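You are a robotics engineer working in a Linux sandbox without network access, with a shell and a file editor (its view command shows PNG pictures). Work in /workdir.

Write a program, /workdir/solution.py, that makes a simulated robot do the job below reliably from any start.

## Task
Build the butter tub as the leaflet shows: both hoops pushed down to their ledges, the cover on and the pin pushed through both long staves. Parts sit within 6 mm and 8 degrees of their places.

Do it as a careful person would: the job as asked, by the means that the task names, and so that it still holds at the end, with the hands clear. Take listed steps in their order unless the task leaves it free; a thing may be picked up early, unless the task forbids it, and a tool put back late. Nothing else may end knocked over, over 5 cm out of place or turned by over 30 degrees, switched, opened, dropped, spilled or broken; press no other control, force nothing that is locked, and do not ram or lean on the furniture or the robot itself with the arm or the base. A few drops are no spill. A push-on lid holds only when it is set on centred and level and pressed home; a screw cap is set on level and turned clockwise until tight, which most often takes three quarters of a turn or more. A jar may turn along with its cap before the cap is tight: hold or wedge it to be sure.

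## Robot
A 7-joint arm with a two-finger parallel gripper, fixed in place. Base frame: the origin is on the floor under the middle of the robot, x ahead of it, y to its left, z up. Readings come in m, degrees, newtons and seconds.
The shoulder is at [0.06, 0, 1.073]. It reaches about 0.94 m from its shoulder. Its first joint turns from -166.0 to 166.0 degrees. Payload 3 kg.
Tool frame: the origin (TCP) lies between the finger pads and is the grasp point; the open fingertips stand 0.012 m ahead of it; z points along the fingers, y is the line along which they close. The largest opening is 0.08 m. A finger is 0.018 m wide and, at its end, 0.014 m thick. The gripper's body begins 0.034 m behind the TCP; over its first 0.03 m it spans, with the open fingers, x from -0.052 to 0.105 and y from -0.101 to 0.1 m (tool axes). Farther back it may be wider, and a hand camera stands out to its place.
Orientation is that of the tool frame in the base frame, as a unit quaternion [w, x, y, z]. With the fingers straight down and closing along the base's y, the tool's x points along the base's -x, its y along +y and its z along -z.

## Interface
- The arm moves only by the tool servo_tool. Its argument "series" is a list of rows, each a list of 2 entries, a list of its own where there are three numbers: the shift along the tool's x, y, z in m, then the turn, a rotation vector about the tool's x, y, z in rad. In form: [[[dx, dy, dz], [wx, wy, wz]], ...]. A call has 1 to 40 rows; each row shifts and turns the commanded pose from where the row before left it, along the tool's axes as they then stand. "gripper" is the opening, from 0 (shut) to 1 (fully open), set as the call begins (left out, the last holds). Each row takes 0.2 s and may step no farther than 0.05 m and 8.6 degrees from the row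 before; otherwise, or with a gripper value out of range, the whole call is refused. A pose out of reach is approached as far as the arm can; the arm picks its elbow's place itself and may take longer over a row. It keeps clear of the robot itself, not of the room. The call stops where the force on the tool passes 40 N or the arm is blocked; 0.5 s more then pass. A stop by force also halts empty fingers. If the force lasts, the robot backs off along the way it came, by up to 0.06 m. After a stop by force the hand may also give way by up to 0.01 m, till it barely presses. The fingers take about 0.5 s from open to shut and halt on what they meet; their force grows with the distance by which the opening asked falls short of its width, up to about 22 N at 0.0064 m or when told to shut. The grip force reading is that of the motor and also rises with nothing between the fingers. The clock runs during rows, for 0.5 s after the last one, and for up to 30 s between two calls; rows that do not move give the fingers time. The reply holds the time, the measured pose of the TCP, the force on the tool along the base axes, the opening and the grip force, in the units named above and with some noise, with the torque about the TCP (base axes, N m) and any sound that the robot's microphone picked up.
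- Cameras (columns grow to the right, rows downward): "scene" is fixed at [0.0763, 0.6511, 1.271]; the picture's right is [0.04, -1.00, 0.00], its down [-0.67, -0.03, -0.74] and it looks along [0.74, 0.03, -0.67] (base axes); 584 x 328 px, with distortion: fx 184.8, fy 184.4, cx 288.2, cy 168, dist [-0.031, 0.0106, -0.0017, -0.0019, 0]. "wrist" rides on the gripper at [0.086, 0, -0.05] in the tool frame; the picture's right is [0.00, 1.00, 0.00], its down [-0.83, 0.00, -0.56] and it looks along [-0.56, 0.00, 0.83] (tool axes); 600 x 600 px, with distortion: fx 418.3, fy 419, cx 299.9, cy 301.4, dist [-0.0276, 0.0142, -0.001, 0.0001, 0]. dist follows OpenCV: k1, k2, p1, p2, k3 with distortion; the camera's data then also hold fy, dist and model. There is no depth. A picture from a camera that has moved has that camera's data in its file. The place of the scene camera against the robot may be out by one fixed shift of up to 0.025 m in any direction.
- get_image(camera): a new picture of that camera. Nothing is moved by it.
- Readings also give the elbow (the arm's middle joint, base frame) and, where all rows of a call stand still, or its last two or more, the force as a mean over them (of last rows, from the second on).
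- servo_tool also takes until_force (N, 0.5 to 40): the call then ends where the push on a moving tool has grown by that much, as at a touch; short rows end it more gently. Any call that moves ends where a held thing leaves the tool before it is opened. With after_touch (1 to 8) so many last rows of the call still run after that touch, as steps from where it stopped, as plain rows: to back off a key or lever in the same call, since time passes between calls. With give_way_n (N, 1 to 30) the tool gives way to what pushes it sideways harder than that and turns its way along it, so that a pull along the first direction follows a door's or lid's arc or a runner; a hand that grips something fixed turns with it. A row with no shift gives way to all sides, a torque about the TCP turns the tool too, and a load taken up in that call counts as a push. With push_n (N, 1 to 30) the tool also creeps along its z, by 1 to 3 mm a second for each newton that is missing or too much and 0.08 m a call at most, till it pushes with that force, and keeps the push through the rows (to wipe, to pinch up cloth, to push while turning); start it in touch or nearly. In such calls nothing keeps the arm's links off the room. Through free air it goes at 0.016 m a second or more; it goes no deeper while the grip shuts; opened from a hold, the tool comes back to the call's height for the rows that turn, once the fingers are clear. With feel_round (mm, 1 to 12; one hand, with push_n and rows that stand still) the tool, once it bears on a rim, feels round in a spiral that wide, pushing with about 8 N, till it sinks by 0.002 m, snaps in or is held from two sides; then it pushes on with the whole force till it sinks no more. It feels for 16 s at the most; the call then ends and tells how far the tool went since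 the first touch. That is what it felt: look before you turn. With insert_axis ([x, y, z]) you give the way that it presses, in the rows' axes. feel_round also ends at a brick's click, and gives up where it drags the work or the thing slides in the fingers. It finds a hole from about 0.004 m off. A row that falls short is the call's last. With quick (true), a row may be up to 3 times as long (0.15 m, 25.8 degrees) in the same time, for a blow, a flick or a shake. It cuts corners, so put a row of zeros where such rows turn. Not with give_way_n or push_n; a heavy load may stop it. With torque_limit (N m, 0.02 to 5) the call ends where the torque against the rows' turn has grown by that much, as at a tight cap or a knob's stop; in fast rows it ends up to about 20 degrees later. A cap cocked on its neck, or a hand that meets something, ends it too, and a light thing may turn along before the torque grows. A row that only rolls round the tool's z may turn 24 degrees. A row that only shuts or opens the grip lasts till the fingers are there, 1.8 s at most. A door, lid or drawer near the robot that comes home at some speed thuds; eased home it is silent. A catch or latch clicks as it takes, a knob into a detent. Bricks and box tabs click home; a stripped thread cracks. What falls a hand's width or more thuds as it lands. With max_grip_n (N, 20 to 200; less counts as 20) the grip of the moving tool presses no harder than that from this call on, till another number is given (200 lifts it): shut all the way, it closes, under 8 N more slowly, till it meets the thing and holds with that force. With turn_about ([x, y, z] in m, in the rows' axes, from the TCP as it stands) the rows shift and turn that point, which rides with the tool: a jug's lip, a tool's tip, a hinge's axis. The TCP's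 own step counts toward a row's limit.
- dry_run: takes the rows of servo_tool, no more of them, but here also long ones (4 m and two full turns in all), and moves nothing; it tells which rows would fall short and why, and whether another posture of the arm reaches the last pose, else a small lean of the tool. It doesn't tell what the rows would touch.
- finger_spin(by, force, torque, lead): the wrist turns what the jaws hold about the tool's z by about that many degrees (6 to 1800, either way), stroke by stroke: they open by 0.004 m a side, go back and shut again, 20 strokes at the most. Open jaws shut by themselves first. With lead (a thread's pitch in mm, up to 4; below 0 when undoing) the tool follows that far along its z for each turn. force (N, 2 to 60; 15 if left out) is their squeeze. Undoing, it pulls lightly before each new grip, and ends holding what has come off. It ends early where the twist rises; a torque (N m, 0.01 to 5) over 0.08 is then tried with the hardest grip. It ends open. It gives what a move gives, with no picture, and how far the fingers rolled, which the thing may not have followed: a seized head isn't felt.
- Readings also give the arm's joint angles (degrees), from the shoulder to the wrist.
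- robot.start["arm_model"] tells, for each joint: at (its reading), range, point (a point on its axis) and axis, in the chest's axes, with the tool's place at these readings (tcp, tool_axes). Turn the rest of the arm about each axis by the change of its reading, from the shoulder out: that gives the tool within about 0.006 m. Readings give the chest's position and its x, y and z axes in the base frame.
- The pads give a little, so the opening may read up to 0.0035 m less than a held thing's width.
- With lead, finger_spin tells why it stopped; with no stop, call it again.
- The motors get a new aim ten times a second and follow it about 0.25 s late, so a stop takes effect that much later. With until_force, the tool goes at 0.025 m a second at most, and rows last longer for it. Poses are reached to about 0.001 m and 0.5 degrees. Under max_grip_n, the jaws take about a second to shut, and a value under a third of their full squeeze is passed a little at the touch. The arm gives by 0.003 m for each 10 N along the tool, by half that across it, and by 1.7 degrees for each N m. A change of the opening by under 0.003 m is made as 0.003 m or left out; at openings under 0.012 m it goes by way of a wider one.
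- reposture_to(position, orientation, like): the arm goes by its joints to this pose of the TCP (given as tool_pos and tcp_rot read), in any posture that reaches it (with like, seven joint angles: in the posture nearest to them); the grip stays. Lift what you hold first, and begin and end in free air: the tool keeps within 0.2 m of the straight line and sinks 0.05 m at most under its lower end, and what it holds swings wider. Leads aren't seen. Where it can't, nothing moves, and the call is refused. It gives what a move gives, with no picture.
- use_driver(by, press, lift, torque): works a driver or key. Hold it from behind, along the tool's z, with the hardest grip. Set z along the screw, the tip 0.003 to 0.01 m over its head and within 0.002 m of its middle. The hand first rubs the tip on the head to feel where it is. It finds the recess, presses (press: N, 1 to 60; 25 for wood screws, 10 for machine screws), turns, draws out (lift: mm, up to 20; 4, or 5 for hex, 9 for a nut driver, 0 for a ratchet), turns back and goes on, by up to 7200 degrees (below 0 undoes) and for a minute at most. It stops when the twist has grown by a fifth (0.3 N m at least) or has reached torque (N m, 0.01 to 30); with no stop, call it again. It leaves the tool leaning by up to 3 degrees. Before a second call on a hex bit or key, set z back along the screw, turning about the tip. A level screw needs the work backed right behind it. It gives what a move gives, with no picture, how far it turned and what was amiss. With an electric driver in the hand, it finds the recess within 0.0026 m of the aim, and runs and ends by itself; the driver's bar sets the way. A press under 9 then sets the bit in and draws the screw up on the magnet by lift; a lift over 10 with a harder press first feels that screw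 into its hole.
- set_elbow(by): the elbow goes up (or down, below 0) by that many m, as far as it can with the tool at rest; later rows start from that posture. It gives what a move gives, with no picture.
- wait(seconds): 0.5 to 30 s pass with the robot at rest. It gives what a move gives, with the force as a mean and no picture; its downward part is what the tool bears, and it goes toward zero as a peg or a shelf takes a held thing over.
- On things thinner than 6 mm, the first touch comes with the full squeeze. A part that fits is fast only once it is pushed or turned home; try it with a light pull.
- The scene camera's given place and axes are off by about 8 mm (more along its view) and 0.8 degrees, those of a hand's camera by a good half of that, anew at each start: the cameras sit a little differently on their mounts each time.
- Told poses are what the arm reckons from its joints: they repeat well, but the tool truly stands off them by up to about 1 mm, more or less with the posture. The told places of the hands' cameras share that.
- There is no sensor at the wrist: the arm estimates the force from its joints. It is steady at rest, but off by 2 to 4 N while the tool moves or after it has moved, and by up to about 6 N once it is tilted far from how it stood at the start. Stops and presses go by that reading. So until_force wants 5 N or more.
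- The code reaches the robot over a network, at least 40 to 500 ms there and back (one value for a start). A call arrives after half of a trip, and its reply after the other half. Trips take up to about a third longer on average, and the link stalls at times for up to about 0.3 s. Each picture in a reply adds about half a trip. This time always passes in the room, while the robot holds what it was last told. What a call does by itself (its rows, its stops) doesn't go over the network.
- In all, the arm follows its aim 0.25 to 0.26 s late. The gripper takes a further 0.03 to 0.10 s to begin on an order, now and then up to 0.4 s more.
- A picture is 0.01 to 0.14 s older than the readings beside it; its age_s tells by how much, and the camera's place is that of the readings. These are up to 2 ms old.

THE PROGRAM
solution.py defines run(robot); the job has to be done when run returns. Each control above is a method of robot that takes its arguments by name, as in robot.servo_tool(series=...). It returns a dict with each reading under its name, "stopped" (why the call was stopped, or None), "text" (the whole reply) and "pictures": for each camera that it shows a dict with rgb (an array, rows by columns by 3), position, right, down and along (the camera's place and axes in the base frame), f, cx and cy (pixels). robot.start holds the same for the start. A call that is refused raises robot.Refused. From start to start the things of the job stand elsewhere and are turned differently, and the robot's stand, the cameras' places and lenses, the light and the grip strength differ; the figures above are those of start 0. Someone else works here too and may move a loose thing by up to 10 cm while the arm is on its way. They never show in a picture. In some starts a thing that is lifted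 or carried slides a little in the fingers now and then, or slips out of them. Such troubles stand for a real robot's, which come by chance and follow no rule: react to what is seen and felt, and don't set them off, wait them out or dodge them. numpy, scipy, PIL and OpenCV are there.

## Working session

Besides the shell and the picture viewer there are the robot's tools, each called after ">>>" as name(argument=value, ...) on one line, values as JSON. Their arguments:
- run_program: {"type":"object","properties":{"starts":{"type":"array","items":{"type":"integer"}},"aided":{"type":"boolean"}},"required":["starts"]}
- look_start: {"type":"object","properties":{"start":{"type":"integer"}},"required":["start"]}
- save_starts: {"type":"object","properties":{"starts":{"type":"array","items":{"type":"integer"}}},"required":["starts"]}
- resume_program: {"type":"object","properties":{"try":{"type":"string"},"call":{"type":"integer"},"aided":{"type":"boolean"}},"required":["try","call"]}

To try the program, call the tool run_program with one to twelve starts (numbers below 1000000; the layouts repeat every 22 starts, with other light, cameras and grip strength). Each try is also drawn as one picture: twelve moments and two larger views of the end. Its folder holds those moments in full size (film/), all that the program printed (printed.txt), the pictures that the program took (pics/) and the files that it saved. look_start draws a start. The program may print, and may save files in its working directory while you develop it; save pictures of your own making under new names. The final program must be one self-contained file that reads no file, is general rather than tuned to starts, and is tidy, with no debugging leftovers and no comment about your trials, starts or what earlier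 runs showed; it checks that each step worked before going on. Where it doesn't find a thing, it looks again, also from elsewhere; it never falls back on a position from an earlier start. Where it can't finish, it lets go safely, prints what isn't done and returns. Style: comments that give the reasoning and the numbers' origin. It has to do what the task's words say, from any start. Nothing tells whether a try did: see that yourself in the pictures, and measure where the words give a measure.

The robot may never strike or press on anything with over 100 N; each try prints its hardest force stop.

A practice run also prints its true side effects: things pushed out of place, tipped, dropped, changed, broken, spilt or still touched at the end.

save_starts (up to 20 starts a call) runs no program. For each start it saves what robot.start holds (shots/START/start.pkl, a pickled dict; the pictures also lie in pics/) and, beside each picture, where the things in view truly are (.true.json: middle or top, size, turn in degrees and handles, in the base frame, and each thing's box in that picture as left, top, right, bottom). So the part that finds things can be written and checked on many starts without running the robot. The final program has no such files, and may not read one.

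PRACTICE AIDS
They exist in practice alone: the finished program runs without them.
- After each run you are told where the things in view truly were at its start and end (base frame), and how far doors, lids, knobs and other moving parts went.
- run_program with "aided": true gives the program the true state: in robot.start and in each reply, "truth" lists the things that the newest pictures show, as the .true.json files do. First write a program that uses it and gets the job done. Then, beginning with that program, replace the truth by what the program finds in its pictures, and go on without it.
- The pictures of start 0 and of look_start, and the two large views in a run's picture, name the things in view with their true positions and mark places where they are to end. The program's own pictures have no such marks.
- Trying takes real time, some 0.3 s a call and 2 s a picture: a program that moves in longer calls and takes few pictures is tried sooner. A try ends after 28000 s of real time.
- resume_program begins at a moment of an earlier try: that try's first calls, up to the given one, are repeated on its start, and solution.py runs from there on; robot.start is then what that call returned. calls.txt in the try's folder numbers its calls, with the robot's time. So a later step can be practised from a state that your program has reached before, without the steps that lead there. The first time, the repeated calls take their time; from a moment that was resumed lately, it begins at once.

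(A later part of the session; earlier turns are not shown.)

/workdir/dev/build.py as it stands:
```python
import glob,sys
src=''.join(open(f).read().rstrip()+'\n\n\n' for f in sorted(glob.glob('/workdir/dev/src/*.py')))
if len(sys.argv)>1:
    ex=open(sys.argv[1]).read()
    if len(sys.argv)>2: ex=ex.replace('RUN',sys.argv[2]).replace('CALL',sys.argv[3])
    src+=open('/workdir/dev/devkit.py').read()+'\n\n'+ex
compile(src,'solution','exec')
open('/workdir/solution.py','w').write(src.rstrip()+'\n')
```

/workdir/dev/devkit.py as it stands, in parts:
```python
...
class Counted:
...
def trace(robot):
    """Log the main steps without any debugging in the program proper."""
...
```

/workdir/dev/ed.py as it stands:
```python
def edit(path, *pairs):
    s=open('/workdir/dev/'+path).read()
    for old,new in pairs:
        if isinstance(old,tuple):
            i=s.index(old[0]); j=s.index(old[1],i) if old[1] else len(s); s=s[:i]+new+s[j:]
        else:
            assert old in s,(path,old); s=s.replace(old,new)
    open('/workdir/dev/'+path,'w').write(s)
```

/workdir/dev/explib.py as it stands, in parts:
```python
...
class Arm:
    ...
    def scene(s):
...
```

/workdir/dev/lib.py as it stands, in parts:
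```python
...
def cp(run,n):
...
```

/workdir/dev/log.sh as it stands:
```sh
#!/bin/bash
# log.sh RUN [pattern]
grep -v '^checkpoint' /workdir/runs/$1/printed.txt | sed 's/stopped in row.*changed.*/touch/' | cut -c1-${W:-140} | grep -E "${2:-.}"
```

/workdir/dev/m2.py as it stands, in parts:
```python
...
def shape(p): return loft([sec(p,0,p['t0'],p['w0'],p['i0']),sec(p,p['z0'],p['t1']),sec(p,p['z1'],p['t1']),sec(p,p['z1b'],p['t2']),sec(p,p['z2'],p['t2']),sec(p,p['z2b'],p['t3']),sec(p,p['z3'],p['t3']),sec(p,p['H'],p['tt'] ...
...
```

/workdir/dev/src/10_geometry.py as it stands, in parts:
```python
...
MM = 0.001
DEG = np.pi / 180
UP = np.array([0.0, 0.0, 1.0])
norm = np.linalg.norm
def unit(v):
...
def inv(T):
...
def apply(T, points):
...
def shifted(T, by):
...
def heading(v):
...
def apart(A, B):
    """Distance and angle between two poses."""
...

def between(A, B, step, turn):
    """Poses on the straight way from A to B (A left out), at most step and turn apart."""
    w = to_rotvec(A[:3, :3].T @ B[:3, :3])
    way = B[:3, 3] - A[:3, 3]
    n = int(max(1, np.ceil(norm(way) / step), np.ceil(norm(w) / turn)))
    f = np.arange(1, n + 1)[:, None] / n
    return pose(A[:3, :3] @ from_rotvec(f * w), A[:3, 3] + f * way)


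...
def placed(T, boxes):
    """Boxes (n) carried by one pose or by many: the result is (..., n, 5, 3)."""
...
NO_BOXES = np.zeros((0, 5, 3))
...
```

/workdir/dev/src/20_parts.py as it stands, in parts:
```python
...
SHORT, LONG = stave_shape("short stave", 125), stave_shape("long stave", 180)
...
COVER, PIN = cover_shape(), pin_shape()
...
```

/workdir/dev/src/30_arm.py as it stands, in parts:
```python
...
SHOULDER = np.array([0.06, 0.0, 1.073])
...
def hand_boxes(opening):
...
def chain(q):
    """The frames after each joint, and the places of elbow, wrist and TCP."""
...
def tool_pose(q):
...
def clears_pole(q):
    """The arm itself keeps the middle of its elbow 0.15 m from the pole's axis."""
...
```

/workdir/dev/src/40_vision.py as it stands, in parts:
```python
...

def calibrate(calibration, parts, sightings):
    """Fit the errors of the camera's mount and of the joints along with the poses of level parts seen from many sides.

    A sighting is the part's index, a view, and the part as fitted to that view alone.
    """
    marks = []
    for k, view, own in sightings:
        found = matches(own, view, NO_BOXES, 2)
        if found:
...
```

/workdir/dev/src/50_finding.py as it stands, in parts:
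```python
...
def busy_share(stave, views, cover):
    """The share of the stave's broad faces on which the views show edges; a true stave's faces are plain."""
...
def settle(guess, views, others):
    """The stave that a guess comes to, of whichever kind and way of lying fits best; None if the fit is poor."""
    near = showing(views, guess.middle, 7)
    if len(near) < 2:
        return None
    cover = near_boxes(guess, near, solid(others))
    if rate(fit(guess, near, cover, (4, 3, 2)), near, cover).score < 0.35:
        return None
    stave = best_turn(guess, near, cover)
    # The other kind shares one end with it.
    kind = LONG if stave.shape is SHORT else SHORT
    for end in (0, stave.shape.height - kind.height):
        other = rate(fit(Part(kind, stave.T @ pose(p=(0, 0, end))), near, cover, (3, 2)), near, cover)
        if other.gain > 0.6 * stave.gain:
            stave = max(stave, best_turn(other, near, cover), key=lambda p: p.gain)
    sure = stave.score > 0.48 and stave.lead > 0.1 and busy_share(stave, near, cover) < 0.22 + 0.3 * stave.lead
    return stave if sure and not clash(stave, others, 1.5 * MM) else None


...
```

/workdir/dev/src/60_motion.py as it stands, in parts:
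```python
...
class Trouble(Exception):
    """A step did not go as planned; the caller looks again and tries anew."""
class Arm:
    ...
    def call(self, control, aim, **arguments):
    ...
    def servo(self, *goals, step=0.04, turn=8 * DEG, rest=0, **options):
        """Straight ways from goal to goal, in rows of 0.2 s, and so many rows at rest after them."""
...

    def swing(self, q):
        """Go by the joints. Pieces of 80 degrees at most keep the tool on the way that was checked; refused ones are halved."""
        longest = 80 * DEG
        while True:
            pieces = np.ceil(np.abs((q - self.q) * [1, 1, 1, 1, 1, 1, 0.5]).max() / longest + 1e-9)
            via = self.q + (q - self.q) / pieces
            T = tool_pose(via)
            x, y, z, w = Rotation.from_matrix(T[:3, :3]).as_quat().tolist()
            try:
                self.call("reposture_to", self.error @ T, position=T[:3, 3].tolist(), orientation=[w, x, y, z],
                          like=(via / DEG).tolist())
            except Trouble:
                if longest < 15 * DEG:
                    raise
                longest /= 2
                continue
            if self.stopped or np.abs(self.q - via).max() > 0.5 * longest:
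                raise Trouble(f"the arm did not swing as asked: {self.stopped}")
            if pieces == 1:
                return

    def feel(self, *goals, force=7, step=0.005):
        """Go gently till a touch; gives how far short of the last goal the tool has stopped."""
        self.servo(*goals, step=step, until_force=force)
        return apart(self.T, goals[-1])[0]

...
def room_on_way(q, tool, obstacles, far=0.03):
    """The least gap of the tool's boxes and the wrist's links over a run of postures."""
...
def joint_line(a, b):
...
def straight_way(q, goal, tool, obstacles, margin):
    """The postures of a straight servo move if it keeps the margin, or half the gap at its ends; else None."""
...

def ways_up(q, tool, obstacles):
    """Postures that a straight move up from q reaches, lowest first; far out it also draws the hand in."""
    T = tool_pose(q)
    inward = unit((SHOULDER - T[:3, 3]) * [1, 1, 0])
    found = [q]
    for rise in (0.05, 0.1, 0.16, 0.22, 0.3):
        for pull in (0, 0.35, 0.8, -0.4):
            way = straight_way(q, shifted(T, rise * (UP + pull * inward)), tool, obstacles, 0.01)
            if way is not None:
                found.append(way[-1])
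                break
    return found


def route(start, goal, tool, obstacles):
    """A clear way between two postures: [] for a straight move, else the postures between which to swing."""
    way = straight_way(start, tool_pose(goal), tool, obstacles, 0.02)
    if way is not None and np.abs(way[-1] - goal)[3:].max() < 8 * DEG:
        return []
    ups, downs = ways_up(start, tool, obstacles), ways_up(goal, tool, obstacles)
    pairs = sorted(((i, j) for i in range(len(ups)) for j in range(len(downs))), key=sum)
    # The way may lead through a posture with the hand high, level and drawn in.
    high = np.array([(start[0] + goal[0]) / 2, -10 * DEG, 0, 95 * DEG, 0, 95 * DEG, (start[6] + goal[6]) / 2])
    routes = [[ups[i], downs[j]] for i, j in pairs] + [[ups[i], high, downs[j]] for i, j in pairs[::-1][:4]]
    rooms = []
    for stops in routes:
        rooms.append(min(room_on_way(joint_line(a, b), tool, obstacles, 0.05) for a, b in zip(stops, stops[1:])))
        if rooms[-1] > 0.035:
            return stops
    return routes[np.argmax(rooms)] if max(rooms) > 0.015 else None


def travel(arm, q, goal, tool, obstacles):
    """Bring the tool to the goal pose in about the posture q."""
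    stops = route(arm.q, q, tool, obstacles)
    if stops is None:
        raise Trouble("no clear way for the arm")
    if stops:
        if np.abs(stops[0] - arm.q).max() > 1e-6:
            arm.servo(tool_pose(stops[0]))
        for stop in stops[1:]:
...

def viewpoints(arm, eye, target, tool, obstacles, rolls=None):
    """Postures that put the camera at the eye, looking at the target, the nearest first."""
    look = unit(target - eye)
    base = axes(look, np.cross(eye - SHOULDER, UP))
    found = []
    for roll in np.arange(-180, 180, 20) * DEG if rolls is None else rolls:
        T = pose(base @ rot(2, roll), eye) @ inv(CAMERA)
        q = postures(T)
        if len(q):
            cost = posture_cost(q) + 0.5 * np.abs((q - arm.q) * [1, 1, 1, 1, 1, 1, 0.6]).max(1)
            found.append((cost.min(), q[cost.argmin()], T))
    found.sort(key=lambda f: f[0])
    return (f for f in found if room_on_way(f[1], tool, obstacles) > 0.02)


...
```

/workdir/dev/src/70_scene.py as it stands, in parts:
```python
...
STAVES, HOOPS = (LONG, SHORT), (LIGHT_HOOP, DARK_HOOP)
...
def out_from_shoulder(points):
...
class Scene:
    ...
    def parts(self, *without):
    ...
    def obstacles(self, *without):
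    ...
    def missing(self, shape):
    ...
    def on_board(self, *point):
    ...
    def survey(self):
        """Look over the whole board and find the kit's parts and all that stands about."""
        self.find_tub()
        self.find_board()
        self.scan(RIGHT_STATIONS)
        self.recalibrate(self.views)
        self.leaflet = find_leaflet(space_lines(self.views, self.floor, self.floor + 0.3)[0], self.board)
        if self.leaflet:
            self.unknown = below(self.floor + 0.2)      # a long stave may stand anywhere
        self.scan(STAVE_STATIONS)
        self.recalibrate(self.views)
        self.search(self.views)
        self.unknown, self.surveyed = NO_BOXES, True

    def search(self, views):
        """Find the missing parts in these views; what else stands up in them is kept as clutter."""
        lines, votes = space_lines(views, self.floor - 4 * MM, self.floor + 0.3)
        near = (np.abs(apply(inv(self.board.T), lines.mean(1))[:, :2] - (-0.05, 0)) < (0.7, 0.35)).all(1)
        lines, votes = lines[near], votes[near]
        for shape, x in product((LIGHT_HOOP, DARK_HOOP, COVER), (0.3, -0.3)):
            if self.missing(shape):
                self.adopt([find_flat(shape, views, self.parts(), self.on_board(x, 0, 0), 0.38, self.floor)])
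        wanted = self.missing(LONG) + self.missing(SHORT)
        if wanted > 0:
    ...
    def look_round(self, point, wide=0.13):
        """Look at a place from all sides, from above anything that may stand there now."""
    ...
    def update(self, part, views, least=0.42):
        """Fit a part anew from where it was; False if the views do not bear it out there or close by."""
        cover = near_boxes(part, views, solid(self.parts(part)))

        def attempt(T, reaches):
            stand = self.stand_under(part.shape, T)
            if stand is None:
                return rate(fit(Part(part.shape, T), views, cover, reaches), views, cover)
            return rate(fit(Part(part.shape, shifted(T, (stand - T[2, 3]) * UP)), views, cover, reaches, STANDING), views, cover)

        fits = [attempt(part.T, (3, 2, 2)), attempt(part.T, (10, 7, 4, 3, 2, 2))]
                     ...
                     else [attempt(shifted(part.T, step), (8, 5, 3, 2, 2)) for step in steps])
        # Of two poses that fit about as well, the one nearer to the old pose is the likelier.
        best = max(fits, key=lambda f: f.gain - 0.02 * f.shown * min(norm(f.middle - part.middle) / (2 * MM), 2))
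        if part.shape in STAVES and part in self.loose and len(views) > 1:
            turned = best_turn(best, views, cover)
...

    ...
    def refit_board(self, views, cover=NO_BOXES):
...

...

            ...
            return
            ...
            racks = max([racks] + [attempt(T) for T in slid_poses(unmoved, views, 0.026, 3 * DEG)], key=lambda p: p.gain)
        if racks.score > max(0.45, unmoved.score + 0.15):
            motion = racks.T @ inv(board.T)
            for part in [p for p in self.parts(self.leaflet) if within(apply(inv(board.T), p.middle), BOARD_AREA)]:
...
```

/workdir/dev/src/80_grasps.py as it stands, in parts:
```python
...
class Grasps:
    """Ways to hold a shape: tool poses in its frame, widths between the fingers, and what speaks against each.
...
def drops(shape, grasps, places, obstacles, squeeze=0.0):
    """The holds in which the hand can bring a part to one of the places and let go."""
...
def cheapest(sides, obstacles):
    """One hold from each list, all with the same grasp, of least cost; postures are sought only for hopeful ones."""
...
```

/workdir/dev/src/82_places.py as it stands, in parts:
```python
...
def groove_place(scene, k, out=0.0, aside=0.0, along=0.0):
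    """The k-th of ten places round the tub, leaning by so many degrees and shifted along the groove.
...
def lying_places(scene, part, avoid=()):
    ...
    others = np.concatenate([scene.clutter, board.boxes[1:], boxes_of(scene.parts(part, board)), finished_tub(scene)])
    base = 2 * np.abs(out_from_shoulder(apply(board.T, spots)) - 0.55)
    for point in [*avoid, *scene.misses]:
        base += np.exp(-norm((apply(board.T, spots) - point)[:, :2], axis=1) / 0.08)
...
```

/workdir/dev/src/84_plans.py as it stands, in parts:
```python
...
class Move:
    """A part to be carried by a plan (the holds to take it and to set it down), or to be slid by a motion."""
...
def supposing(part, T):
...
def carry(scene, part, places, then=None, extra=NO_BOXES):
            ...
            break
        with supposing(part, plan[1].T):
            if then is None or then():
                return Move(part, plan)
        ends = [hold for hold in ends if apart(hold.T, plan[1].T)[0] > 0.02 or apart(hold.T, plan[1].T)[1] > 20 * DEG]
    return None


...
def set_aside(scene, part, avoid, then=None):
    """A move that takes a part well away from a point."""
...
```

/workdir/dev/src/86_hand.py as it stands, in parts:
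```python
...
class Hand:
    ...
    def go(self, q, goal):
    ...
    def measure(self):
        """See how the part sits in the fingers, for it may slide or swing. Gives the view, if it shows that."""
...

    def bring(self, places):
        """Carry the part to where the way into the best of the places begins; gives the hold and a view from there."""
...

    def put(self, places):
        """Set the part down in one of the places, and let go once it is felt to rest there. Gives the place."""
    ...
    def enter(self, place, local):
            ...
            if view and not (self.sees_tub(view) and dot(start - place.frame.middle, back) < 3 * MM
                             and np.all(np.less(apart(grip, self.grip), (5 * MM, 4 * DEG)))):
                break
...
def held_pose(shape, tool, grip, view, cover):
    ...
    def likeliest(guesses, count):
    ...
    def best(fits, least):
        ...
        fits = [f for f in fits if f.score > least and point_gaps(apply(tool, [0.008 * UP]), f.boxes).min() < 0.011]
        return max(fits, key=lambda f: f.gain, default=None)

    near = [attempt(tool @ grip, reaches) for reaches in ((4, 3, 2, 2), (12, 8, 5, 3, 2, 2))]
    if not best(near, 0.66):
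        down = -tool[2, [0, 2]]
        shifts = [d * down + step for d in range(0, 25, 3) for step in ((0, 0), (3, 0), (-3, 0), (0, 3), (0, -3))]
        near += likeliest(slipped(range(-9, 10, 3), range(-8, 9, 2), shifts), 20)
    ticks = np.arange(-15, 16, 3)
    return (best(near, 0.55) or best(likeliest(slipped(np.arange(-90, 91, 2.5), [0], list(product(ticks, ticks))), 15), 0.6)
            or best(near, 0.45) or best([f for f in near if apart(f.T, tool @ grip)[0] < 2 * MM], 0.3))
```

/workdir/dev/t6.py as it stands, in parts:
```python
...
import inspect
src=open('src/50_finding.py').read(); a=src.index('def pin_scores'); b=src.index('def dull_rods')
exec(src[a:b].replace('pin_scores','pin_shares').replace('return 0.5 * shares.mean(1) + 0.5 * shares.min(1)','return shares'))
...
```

```bash
cd /workdir/dev && cat > e1.py <<'E'
from ed import edit
edit('src/50_finding.py',
("busy_share(stave, near, cover) < 0.22 + 0.3 * stave.lead","busy_share(stave, near, cover) < 2 * stave.score - 0.78"))
edit('src/70_scene.py',
("""        self.search(self.views)
        self.unknown, self.surveyed = NO_BOXES, True
""","""        self.search(self.views)
        self.comb()
        self.unknown, self.surveyed = NO_BOXES, True

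    def comb(self):
        \"\"\"The hand could run into a stave that stands unseen, so missing ones are sought first, most where odd edges show.\"\"\"
        spots = [self.on_board(x, y, 0) for x, y in product((-0.47, -0.33, -0.19, -0.05), (-0.13, 0.05))]
        while spots and any(self.missing(shape) > 0 for shape in STAVES):
            hints = np.concatenate([self.strays.reshape(-1, 3), [part.middle for part in self.parts()]])
            spots.sort(key=lambda spot: np.exp(-(norm((hints - spot)[:, :2], axis=1) / 0.1) ** 2).sum())
            self.look_round(spots.pop(), 0.16)
"""),
("        if racks.score > max(0.45, unmoved.score + 0.15):\n",
 "        if racks.score > max(0.45, unmoved.score + 0.15) and norm(racks.middle - unmoved.middle) > 2 * MM:\n"))
E
python e1.py; W=220 ./log.sh 033_start1 | sed -n '/^\[894/,/^\[991/p;/^\[1281.*MOVE/,/^\[1328/p'; W=220 ./log.sh 033_start2 | sed -n '/^\[841.*MOVE/,/^\[914/p'; grep -h checkpoint ../runs/033_start1/printed.txt | cut -d' ' -f2 | tr '\n' ' '; sed -n '895,916p;1295,1312p' ../runs/033_start1/calls.txt | tr '\n' ';'
```

```text
[894 t1518 c84] MOVE pin (-285,100,8) up [-1.   -0.    0.03] -> None (165,-175,8) c3.3
   update pin True s0.74 2 [ 0.2 -0.3 -0.9] [-0.  -0.2 -0.7]
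  take w10 at [ -9.   0. 127.] way [ 0.97  0.   -0.26] down -0.97 shallow
   glance [-0.2 -0.2  0.4]
   held s0.77   [913 t1550 c85] in hand gap 8.8 True [ 0.1 -0.8  0.6] [0.1 0.2 0. ]
   held s0.77   [915 t1552 c85] in hand gap 8.8 True [-0.1  0.  -0.1] [-0. -0.  0.]
[915 t1552 c85] Trouble: no clear way for the arm
   held s0.78   [918 t1555 c85] in hand gap 8.8 True [-0.6  0.2  1.2] [0.  0.4 0. ]
   feel short 3.6 F [ 1.4 -0.8  1.5] touch
   tub True s0.67 [0.2 0.2 0. ] [-0.   0.  -0.1]
   tub True s0.67 [ 0. -0.  0.] [-0. -0.  0.]
  TUB doubt [6] 0:0.77(-1.0,-0.4) 1:0.80(-1.4,-0.2) 2:0.82(-1.0,-0.2) 3:0.70(-0.9,0.3) 4:0.65(-1.2,-0.2) 5:0.82(-1.0,0.1) 6:0.68(-1.2,-0.2) 7:0.72(-1.4,0.2) 9:0.71(-1.5,-0.1)
   tub True s0.70 [-0.1 -0.1  0. ] [-0.  -0.   0.1]
   tub True s0.71 [-0. -0.  0.] [-0.  0.  0.]
  TUB doubt [] 0:0.78(-1.0,-0.4) 1:0.87(-1.4,-0.3) 2:0.84(-1.0,-0.0) 3:0.73(-0.9,0.3) 4:0.70(-1.2,-0.1) 5:0.85(-1.0,0.1) 6:0.76(-1.3,0.1) 7:0.67(-1.4,0.2) 9:0.76(-1.5,-0.1)
   update light hoop True s0.74 6 [-0.2  0.2  0.2] [-0.3  0.1 -0. ]
   update short stave True s0.71 5 [ 0.9 -0.1  0.2] [-0.  -0.3  0.2]
[954 t1612 c89] MOVE pin (-285,100,7) up [-1.    0.    0.03] -> None (165,-175,8) c3.3
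   update pin True s0.71 2 [ 0.5 -0.1 -1.6] [-0.2 -0.2 -0.9]
  take w10 at [ -9.   0. 127.] way [ 0.97  0.   -0.26] down -0.97 shallow
   glance [-0.5 -0.1  0.5]
   held s0.75   [973 t1642 c90] in hand gap 8.8 True [-0.4 -0.9  0.9] [-0.   0.3 -0. ]
   held s0.78   [975 t1643 c90] in hand gap 8.8 True [-0.1 -0.1 -0.2] [ 0. -0. -0.]
[975 t1643 c90] Trouble: no clear way for the arm
   held s0.79   [978 t1646 c90] in hand gap 8.8 True [0.1 0.4 0.3] [0.1 0.  0. ]
   feel short 3.7 F [-1.  -1.5  3.4] touch
   tub True s0.63 [ 0.1  0.1 -0. ] [-0.  -0.  -0.1]
   tub True s0.63 [-0. -0. -0.] [-0. -0.  0.]
  TUB doubt [] 0:0.77(-1.0,-0.4) 1:0.79(-1.3,-0.1) 2:0.78(-0.9,-0.1) 3:0.63(-0.9,0.4) 4:0.64(-1.2,-0.2) 5:0.81(-1.0,0.1) 6:0.38(-7.0,3.5) 7:0.67(-1.4,0.2) 9:0.67(-1.4,-0.1)
[991 t1668 c92] MOVE short stave (-141,-59,6) up [-0.99 -0.07 -0.07] -> slide (-106,-74,6) cinf
[1281 t2188 c104] MOVE cover (191,66,15) up [-0. -0.  1.] -> cover (-1,1,138) c0.5
   update cover True s0.83 2 [ 0.  -0.1  0.3] [-0.2 -0.2 -0. ]
  take w16 at [-12.   0.  32.] way [ 0.  0. -1.] down -1.00 
   glance [-0.1  0.2  0. ]
   held s0.60   [1300 t2219 c104] in hand gap 15.5 True [-0.1 -0.7  0.3] [ 0.1  0.  -0. ]
   held s0.61   [1306 t2230 c105] in hand gap 15.5 True [-0.1  0.5 -2.1] [-0.   2.5 -0.1]
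   held s0.70   [1311 t2239 c105] in hand gap 15.5 True [ 0.3 -0.3  2. ] [-0.1 -2.5  0.1]
[1311 t2239 c105] Trouble: the arm did not swing as asked: None
   held s0.69   [1316 t2246 c105] in hand gap 15.5 True [-0.4 -0.4  0.3] [ 0. -0.  0.]
   feel short 4.2 F [-0.3 -1.1  3.5] touch
   tub True s0.62 [ 0.2 -0.1  0. ] [-0.  0.  0.]
   tub True s0.62 [-0.  0.  0.] [-0. -0. -0.]
  TUB doubt [] 0:0.78(-2.1,0.2) 1:0.76(-1.5,-0.3) 2:0.79(-1.7,-0.1) 3:0.72(-1.5,-0.1) 4:0.72(-1.6,0.2) 5:0.64(-1.8,-0.3) 6:0.71(-1.7,-0.1) 7:0.82(-2.3,-0.6) 8:0.37(-1.1,2.5) 9:0.61(-2.0,0.3)
[1328 t2270 c106] MOVE cover (316,-0,16) up [-0. -0.  1.] -> cover (-0,1,138) c0.1
[841 t1411 c87] MOVE short stave (-455,113,-0) up [-0.97 -0.2  -0.13] -> None (215,-175,6) c3.7
   BOARD moved [ 0.3 -0.6  0. ] [ 0.  -0.  -0.1]
   update short stave True s0.88 2 [-0.2 -0.1 -0.2] [-0.1  0.1  0.2]
  take w42 at [ 0.  0. 20.] way [0.98 0.   0.21] down -0.98 shallow
   glance [-0.3  0.3 -0.4]
   feel short 1.6 F [ 1.6 -0.1  1.5] None
   feel short 1.6 F [ 0.1  0.7 -1.1] None
   held s0.59   [859 t1446 c87] in hand gap 40.4 True [-0.4  0.3  0.7] [0.1 0.1 0.1]
   held s0.57   [864 t1457 c88] in hand gap 40.4 True [-0.2  0.3  2.4] [-0.  -0.1  0. ]
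   held s0.60   [867 t1460 c88] in hand gap 40.4 True [ 0.4  0.1 -3.6] [ 0.  -0.1 -0.2]
   held s0.65   [870 t1463 c88] in hand gap 40.4 True [ 0.2  0.2 -0.7] [-0.6 -2.4 -0.4]
[870 t1463 c88] Trouble: held as it is, the short stave cannot be put there
[870 t1463 c88] Trouble: held as it is, the short stave cannot be put there
   held s0.65   [873 t1466 c89] in hand gap 40.4 True [-0.3  0.1  1. ] [0.7 2.4 0.6]
   held s0.64   [876 t1469 c89] in hand gap 40.4 True [-0.4 -0.4  3.5] [-0.2  0.1  0.4]
   held s0.64   [879 t1472 c89] in hand gap 40.4 True [ 0.3  0.2 -3.5] [ 0.  -0.1 -0.5]
[879 t1472 c89] Trouble: held as it is, the short stave cannot be put there
   feel short 3.0 F [ 1.1 -0.4  3.3] None
   feel short 1.7 F [-0.7  0.9 -0.7] None
   update light hoop True s0.73 5 [0.5 0.9 0.1] [ 0.2  0.  -0. ]
   update dark hoop True s0.67 6 [ 1.1  1.1 -0.2] [ 0.  -0.1 -0. ]
[905 t1522 c91] SEARCH 7 missing {} strays 3
   tub True s0.63 [-0.5  0.8 -0. ] [-0.  -0.   0.1]
   tub True s0.65 [ 0.  0. -0.] [ 0. -0. -0.]
  TUB doubt [] 0:0.77(-1.1,-1.2) 1:0.66(-1.3,0.4) 2:0.68(-0.8,-0.3) 3:0.53(-1.3,-0.7) 4:0.49(-1.7,-0.3) 5:0.73(-1.3,0.2) 6:0.64(-0.9,0.3) 7:0.72(-0.9,0.2) 9:0.75(-1.3,-1.1)
[914 t1534 c92] MOVE short stave (202,-140,7) up [-0.99 -0.09 -0.07] -> None (-375,-135,62) c3.1
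75 96 135 155 175 216 250 283 317 365 408 434 469 514 556 580 613 620 638 670 708 734 766 787 807 839 873 894 954 991 1015 1031 1054 1088 1129 1164 1203 1238 1281 1328 1368 1435 895 1522.3 s servo_tool;896 1525.0 s reposture_to;897 1526.1 s servo_tool;898 1526.5 s get_image;899 1529.2 s servo_tool;900 1530.3 s servo_tool;901 1530.7 s get_image;902 1532.3 s servo_tool;903 1535.3 s reposture_to;904 1538.3 s reposture_to;905 1539.4 s servo_tool;906 1539.8 s get_image;907 1541.1 s servo_tool;908 1544.4 s servo_tool;909 1545.7 s servo_tool;910 1547.4 s servo_tool;911 1548.9 s servo_tool;912 1550.0 s servo_tool;913 1550.4 s get_image;914 1551.9 s servo_tool;915 1552.3 s get_image;916 1553.8 s servo_tool;1295 2213.7 s servo_tool;1296 2215.0 s servo_tool;1297 2216.7 s servo_tool;1298 2218.2 s servo_tool;1299 2219.3 s servo_tool;1300 2219.7 s get_image;1301 2222.4 s servo_tool;1302 2224.9 s reposture_to;1303 2227.1 s reposture_to;1304 2228.4 s servo_tool;1305 2229.6 s servo_tool;1306 2229.9 s get_image;1307 2231.7 s servo_tool;1308 2235.0 s reposture_to;1309 2238.3 s reposture_to;1310 2239.4 s servo_tool;1311 2239.8 s get_image;1312 2241.6 s servo_tool;
```

```bash
cd /workdir/dev && grep -E '^\[(1300|1306|1311|1316|913|915),' ../runs/033_start1/q.txt; cat > t4.py <<'E'
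from lib import *
run='033_start1'
Q={c:(np.array(q)*DEG,g) for c,q,g in map(json.loads,open(f'/workdir/runs/{run}/q.txt'))}
job=cp(run,894); sc=job.scene
pin=[p for p in sc.loose if p.shape is PIN][0]
st=[p for p in sc.loose if p.shape is SHORT][0]
m=set_aside(sc,pin,st.middle); h0,h1=m.plan
print(h0.q_laden/DEG,h1.q_laden/DEG, Q[913][0]/DEG)
tool=np.concatenate([hand_boxes(0.009),placed(inv(h0.grasp),PIN.boxes)]); obs=sc.obstacles(pin)
start,goal=Q[913][0],h1.q_laden
ups, downs = ways_up(start, tool, obs), ways_up(goal, tool, obs)
for u in ups+downs: print((u/DEG).round(),tool_pose(u)[:3,3],clears_pole(u))
print(route(start,goal,tool,obs))
for a in ups:
    print([round(room_on_way(joint_line(a,b),tool,obs,0.05),3) for b in downs])
E
python t4.py
```

```text
[913, [77.2, 45.0, -4.7, 93.8, 25.1, 38.9, 99.6], 0.0088]
[915, [77.2, 45.0, -4.7, 93.8, 25.1, 38.9, 99.6], 0.0088]
[1300, [-7.3, 36.3, 42.4, 120.9, -41.1, 38.0, 30.1], 0.0155]
[1306, [37.4, 3.3, 17.7, 132.9, -1.4, 43.8, -78.8], 0.0155]
[1311, [35.9, -0.3, 22.5, 128.4, -2.8, 52.8, 105.3], 0.0155]
[1316, [23.9, 25.4, -0.6, 127.7, 0.6, 27.1, 67.7], 0.0155]
[76.839  44.1612 -4.0327 95.2342 24.4238 36.6832 99.7094] [ 88.7528  12.6138 -42.6805 159.3537  -8.3593  18.2373 -50.6787] [77.2 45.  -4.7 93.8 25.1 38.9 99.6]
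[ 77.  45.  -5.  94.  25.  39. 100.] [0.2437 0.6733 0.8042] True
[ 78.  40.  -6.  95.  24.  43. 101.] [0.2437 0.6731 0.8541] True
[ 79.  35.  -7.  95.  22.  47. 103.] [0.2437 0.673  0.9041] True
[ 79.  30.  -8.  94.  20.  53. 105.] [0.2437 0.673  0.9642] True
[ 79.  26.  -9.  90.  19.  60. 108.] [0.2437 0.6729 1.0242] True
[ 80.  24. -10.  83.  18.  70. 110.] [0.2436 0.6729 1.1042] True
[ 89.  13. -43. 159.  -8.  18. -51.] [0.3285 0.2294 0.7975] True
[ 96.  -2. -54. 160. -27.  30. -39.] [0.3285 0.2294 0.8476] True
[ 93. -17. -53. 158. -36.  45. -33.] [0.3285 0.2294 0.8976] True
[ 85. -41. -42. 164. -41.  64. -29.] [0.2859 0.193  0.9575] True
None
[np.float64(-0.038), np.float64(-0.024), np.float64(-0.044), np.float64(-0.065)]
[np.float64(-0.04), np.float64(-0.024), np.float64(-0.044), np.float64(-0.065)]
[np.float64(-0.039), np.float64(-0.024), np.float64(-0.044), np.float64(-0.065)]
[np.float64(-0.034), np.float64(-0.024), np.float64(-0.044), np.float64(-0.065)]
[np.float64(-0.027), np.float64(-0.024), np.float64(-0.044), np.float64(-0.065)]
[np.float64(-0.027), np.float64(-0.024), np.float64(-0.044), np.float64(-0.065)]
```

```bash
cd /workdir/dev && cat > e1.py <<'E'
from ed import edit
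edit('src/60_motion.py',
(("    def swing(self, q):","    def feel("),'''    def swing(self, q):
        """Go by the joints; False if the arm stops or picks a posture of its own.

        Pieces of 80 degrees at most keep the tool on the way that was checked; refused ones are halved.
        """
        longest = 80 * DEG
        while True:
            pieces = np.ceil(np.abs((q - self.q) * [1, 1, 1, 1, 1, 1, 0.5]).max() / longest + 1e-9)
            via = self.q + (q - self.q) / pieces
            T = tool_pose(via)
            x, y, z, w = Rotation.from_matrix(T[:3, :3]).as_quat().tolist()
            try:
                self.call("reposture_to", self.error @ T, position=T[:3, 3].tolist(), orientation=[w, x, y, z],
                          like=(via / DEG).tolist())
            except Trouble:
                if longest < 15 * DEG:
                    raise
                longest /= 2
                continue
            as_asked = not self.stopped and np.abs(self.q - via).max() < 0.5 * longest
            if pieces == 1 or not as_asked:
                return as_asked

'''),
(("def ways_up(","def viewpoints("),'''def ways_up(q, tool, obstacles):
    """Postures that a straight move up from q reaches, lowest first; far out it also draws the hand in."""
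    T = tool_pose(q)
    inward = unit((SHOULDER - T[:3, 3]) * [1, 1, 0])
    found = [q]
    for rise in (0.05, 0.1, 0.16, 0.22, 0.3):
        for pull in (0, 0.35, 0.8, -0.4):
            way = straight_way(q, shifted(T, rise * (UP + pull * inward)), tool, obstacles, 0.01)
            if way is not None and room_on_way(way[-1], tool, obstacles) > 0.01:
                found.append(way[-1])
                break
    return found


def route(start, goal, tool, obstacles, leeway=8 * DEG):
    """A clear way between two postures: [] for a straight move, else the postures between which to swing.

    A straight move will do if it leaves elbow and wrist within the leeway of the goal's.
    """
    way = straight_way(start, tool_pose(goal), tool, obstacles, 0.02)
    if way is not None and np.abs(way[-1] - goal)[3:].max() < leeway:
        return []
    ups, downs = ways_up(start, tool, obstacles), ways_up(goal, tool, obstacles)
    pairs = [(ups[i], downs[j]) for i, j in sorted(product(range(len(ups)), range(len(downs))), key=sum)]
    # The way may also lead through postures with the hand high and drawn in: over its start, midway, over its goal.
    over = [np.array([heading(chain(q)[3] - SHOULDER), -10 * DEG, 0, 95 * DEG, 0, 85 * DEG, q[6]]) for q in (start, goal)]
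    routes = [[up, *vias, down] for vias in ([], [np.mean(over, 0)], over[:1], over[1:], over)
              for up, down in (pairs[::-1] if vias else pairs)]

    @lru_cache(maxsize=None)
    def leg_room(a, b):
        return room_on_way(joint_line(np.array(a), np.array(b)), tool, obstacles, 0.05)

    def room(stops):
        return min(leg_room(tuple(a), tuple(b)) for a, b in zip(stops, stops[1:]))

    stops = next((stops for stops in routes if room(stops) > 0.035), None) or max(routes, key=room)
    return stops if room(stops) > 0.015 else None


def travel(arm, q, goal, tool, obstacles):
    """Bring the tool to the goal pose in about the posture q. If the arm goes its own way, the rest is planned anew."""
    for leeway in (8 * DEG, 45 * DEG, np.pi, None):
        stops = leeway and route(arm.q, q, tool, obstacles, leeway)
        if stops is None:
            raise Trouble("no clear way for the arm")
        if stops and np.abs(stops[0] - arm.q).max() > 1e-6:
            arm.servo(tool_pose(stops[0]))
        if all(not arm.stopped and arm.swing(stop) for stop in stops[1:]) or arm.stopped:
            break
    if not arm.stopped and np.any(np.greater(apart(arm.T, goal), (1.5 * MM, 1 * DEG))):
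        arm.servo(goal)
    if arm.stopped or apart(arm.T, goal)[0] > 6 * MM:
        raise Trouble(f"the arm did not get there: {arm.stopped}")


'''))
E
python e1.py; python t4.py
```

```text
[76.839  44.1612 -4.0327 95.2342 24.4238 36.6832 99.7094] [ 88.7528  12.6138 -42.6805 159.3537  -8.3593  18.2373 -50.6787] [77.2 45.  -4.7 93.8 25.1 38.9 99.6]
[ 77.  45.  -5.  94.  25.  39. 100.] [0.2437 0.6733 0.8042] True
[ 78.  40.  -6.  95.  24.  43. 101.] [0.2437 0.6731 0.8541] True
[ 79.  35.  -7.  95.  22.  47. 103.] [0.2437 0.673  0.9041] True
[ 79.  30.  -8.  94.  20.  53. 105.] [0.2437 0.673  0.9642] True
[ 79.  26.  -9.  90.  19.  60. 108.] [0.2437 0.6729 1.0242] True
[ 80.  24. -10.  83.  18.  70. 110.] [0.2436 0.6729 1.1042] True
[ 89.  13. -43. 159.  -8.  18. -51.] [0.3285 0.2294 0.7975] True
None
[np.float64(-0.038)]
[np.float64(-0.04)]
[np.float64(-0.039)]
[np.float64(-0.034)]
[np.float64(-0.027)]
[np.float64(-0.027)]
```

```bash
cd /workdir/dev && cat > e1.py <<'E'
from ed import edit
edit('src/84_plans.py',
("""        with supposing(part, plan[1].T):
            if then is None or then():
                return Move(part, plan)
""","""        with supposing(part, plan[1].T):
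            good = then is None or then()
        laden = np.concatenate([hand_boxes(plan[0].width), placed(inv(plan[0].grasp), part.shape.boxes)])
        if good and route(plan[0].q_laden, plan[1].q_laden, laden, obstacles) is not None:
            return Move(part, plan)
"""))
edit('src/82_places.py',
("    base = 2 * np.abs(out_from_shoulder(apply(board.T, spots)) - 0.55)\n",
 "    reach = out_from_shoulder(apply(board.T, spots))\n    base = 2 * np.abs(reach - 0.55) + 8 * np.maximum(0, 0.43 - reach)\n"))
edit('src/86_hand.py',
(("    def bring(self","    def put(self"),'''    def best_drop(self, places):
        """The best hold in which the part, as it sits in the fingers, can be brought to one of the places; or None."""
        arm, obstacles = self.arm, self.scene.obstacles(self.part)
        grasp = Grasps(inv(self.grip)[None], np.array([self.width]), np.zeros(1), np.zeros(1), np.zeros(1, bool))
        for squeeze in (0, 1.5 * MM, 3 * MM):
            ends = drops(self.part.shape, grasp, places, obstacles, squeeze)
            for hold in ends:       # once the hand is there, it had better stay
                hold.cost -= apart(shifted(hold.T, hold.laden[-1]), arm.T @ self.grip) < (0.02, 0)
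            for _ in range(6):
                plan = cheapest([ends], obstacles)
                if not plan:
                    break
                if route(arm.q, plan[0].q_laden, self.boxes, obstacles) is not None:
                    return plan[0]
                ends.remove(plan[0])
        return None

    def bring(self, places):
        """Carry the part to where the way into the best of the places begins; gives the hold and a view from there.

        If it has slid on the way, the hand may have to stand otherwise, so that is planned anew.
        """
        for allowed in (2, 2, 4, 5):
            grip, hold = self.grip, self.best_drop(places)
            if not hold:
                break
            try:
                self.go(hold.q_laden, shifted(hold.T @ hold.grasp, hold.laden[-1]))
            finally:
                view = self.measure()
            if not view:
                break
            if near(grip, self.grip, allowed * MM, allowed * DEG):
                return hold, view
        raise Trouble(f"held as it is, the {self.part.shape.name} cannot be put there")

'''),
("hold.cost -= apart(shifted(hold.T, hold.laden[-1]), arm.T @ self.grip) < (0.02, 0)","hold.cost -= near(shifted(hold.T, hold.laden[-1]), arm.T @ self.grip, 0.03, 15 * DEG)"),
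("and np.all(np.less(apart(grip, self.grip), (5 * MM, 4 * DEG)))):","and near(grip, self.grip, 5 * MM, 4 * DEG)):"),
("""        return max(fits, key=lambda f: f.gain, default=None)

    near = [""","""        return likeliest_fit(fits, tool @ grip)

    close = ["""),
("    if not best(near, 0.66):","    if not best(close, 0.66):"),
("        near += likeliest(","        close += likeliest("),
("""    return (best(near, 0.55) or""","""    return (best(close, 0.55) or"""),
("or best(near, 0.45) or best([f for f in near if","or best(close, 0.45) or best([f for f in close if"),
)
edit('src/10_geometry.py',
("def between(A, B",'''def near(A, B, distance, angle):
    return bool(np.all(np.less(apart(A, B), (distance, angle))))


def between(A, B'''))
edit('src/40_vision.py',
("def calibrate(",'''def likeliest_fit(fits, before):
    """Of two fits that are about as good, the one nearer to the part's pose before is the likelier."""
    def merit(part):
        moved = norm(part.middle - apply(before, part.shape.middle))
        return part.gain - 0.02 * part.shown * min(moved / (2 * MM), 2)

    return max(fits, key=merit, default=None)


def calibrate('''))
edit('src/70_scene.py',
("""        # Of two poses that fit about as well, the one nearer to the old pose is the likelier.
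        best = max(fits, key=lambda f: f.gain - 0.02 * f.shown * min(norm(f.middle - part.middle) / (2 * MM), 2))
""","""        best = likeliest_fit(fits, part.T)
"""))
E
python e1.py; sed -i 's/\bnear(\(grip\|shifted\|A\)/close_to(\1/' src/*.py; grep -n "np.less(apart\|np.greater(apart\|close_to" src/*.py
```

```text
src/10_geometry.py:94:def close_to(A, B, distance, angle):
src/10_geometry.py:95:    return bool(np.all(np.less(apart(A, B), (distance, angle))))
src/50_finding.py:79:        if len(parts) < count and len(near) < 3 and all(np.any(np.greater(apart(T, p.T), (0.012, 20 * DEG))) for p in near):
src/60_motion.py:27:        if self.stopped or np.any(np.greater(apart(self.aim, self.T), (1.6 * MM, 0.8 * DEG))):
src/60_motion.py:159:    if not arm.stopped and np.any(np.greater(apart(arm.T, goal), (1.5 * MM, 1 * DEG))):
src/82_places.py:88:        there = np.all(np.less(apart(part.T, groove_place(scene, k).T), (5 * MM, 7 * DEG)))
src/84_plans.py:48:        if len(refused) < 40 and all(np.any(np.greater(apart(end, T), (0.02, 14 * DEG))) for T in refused):
src/86_hand.py:97:                hold.cost -= close_to(shifted(hold.T, hold.laden[-1]), arm.T @ self.grip, 0.03, 15 * DEG)
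src/86_hand.py:122:            if close_to(grip, self.grip, allowed * MM, allowed * DEG):
src/86_hand.py:166:                             and close_to(grip, self.grip, 5 * MM, 4 * DEG)):
```

```bash
cd /workdir/dev && cat > e1.py <<'E'
from ed import edit
edit('src/50_finding.py',("all(np.any(np.greater(apart(T, p.T), (0.012, 20 * DEG))) for p in near)","not any(close_to(T, p.T, 0.012, 20 * DEG) for p in near)"))
edit('src/60_motion.py',("np.any(np.greater(apart(self.aim, self.T), (1.6 * MM, 0.8 * DEG)))","not close_to(self.aim, self.T, 1.6 * MM, 0.8 * DEG)"),
("np.any(np.greater(apart(arm.T, goal), (1.5 * MM, 1 * DEG)))","not close_to(arm.T, goal, 1.5 * MM, 1 * DEG)"))
edit('src/82_places.py',("np.all(np.less(apart(part.T, groove_place(scene, k).T), (5 * MM, 7 * DEG)))","close_to(part.T, groove_place(scene, k).T, 5 * MM, 7 * DEG)"))
edit('src/84_plans.py',("all(np.any(np.greater(apart(end, T), (0.02, 14 * DEG))) for T in refused)","not any(close_to(end, T, 0.02, 14 * DEG) for T in refused)"),
("if apart(hold.T, plan[1].T)[0] > 0.02 or apart(hold.T, plan[1].T)[1] > 20 * DEG]","if not close_to(hold.T, plan[1].T, 0.02, 20 * DEG)]"))
E
python e1.py; sed -n '559,575p' ../runs/033_start2/calls.txt | tr '\n' ';'; W=200 ./log.sh 033_start2 | sed -n '/^\[559/,/^\[586/p'; python v.py 033_start2 562 566 570 574 2>&1 | tail -1
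```

```text
559 953.7 s get_image;560 959.3 s servo_tool;561 960.4 s servo_tool;562 960.7 s get_image;563 962.2 s servo_tool;564 965.0 s reposture_to;565 967.6 s reposture_to;566 969.1 s servo_tool;567 970.4 s servo_tool;568 972.2 s servo_tool;569 974.1 s reposture_to;570 975.1 s servo_tool;571 976.2 s servo_tool;572 976.5 s get_image;573 978.0 s servo_tool;574 980.6 s servo_tool;575 981.7 s servo_tool;[559 t953 c68] MOVE short stave (-362,102,6) up [-0.99 -0.07 -0.12] -> slide (-361,182,-4) cinf
  [567 t970 c68] STOP servo_tool [-0.4  0.7 -0.8] stopped in row 3: the force on the tool passed its limit at 49 N (the readings are from after the stop); the commanded pose is now the measured one
   BOARD moved [-0.1 -0.1  0. ] [-0.   0.   0.1]
   update short stave True s0.81 2 [0.9 0.1 0.2] [ 0.1 -0.3  0.4]
   glance [-0.1  0.1 -0.3]
   feel short 9.5 F [-0.4 -1.7  0.9] touch
   update short stave True s0.84 2 [ 1.   8.5 -1.8] [ 0.1 -1.   4.9]
[586 t1003 c71] MOVE short stave (-369,181,-4) up [-0.99  0.08 -0.07] -> None (190,-175,6) c4.1
KeyError: 566
```

```bash
cd /workdir/dev && cat > ex/full.py <<'E'
_run = run
_print = print
_notes = []
def print(*a, **k):
    with open('trace.txt', 'a') as f: _print(*a, **k, file=f)
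    s = ' '.join(map(str, a))
    if any(w in s for w in ('Trouble', 'BUG', 'ENTER', 'STOP', 'BOARD', 'Not done', 'is built')): _notes.append(s.strip()[:100])
def run(robot):
    robot = Counted(robot); trace(robot)
    _run(robot)
    _print('\n'.join(_notes[-14:]))
E
cat > log.sh <<'E'
#!/bin/bash
# log.sh RUN [pattern]
f=/workdir/runs/$1/trace.txt; [ -f $f ] || f=/workdir/runs/$1/printed.txt
grep -v '^checkpoint' $f | sed 's/stopped in row.*changed.*/touch/' | cut -c1-${W:-140} | grep -E "${2:-.}"
E
python build.py ex/full.py
```

```text
(no output)
```

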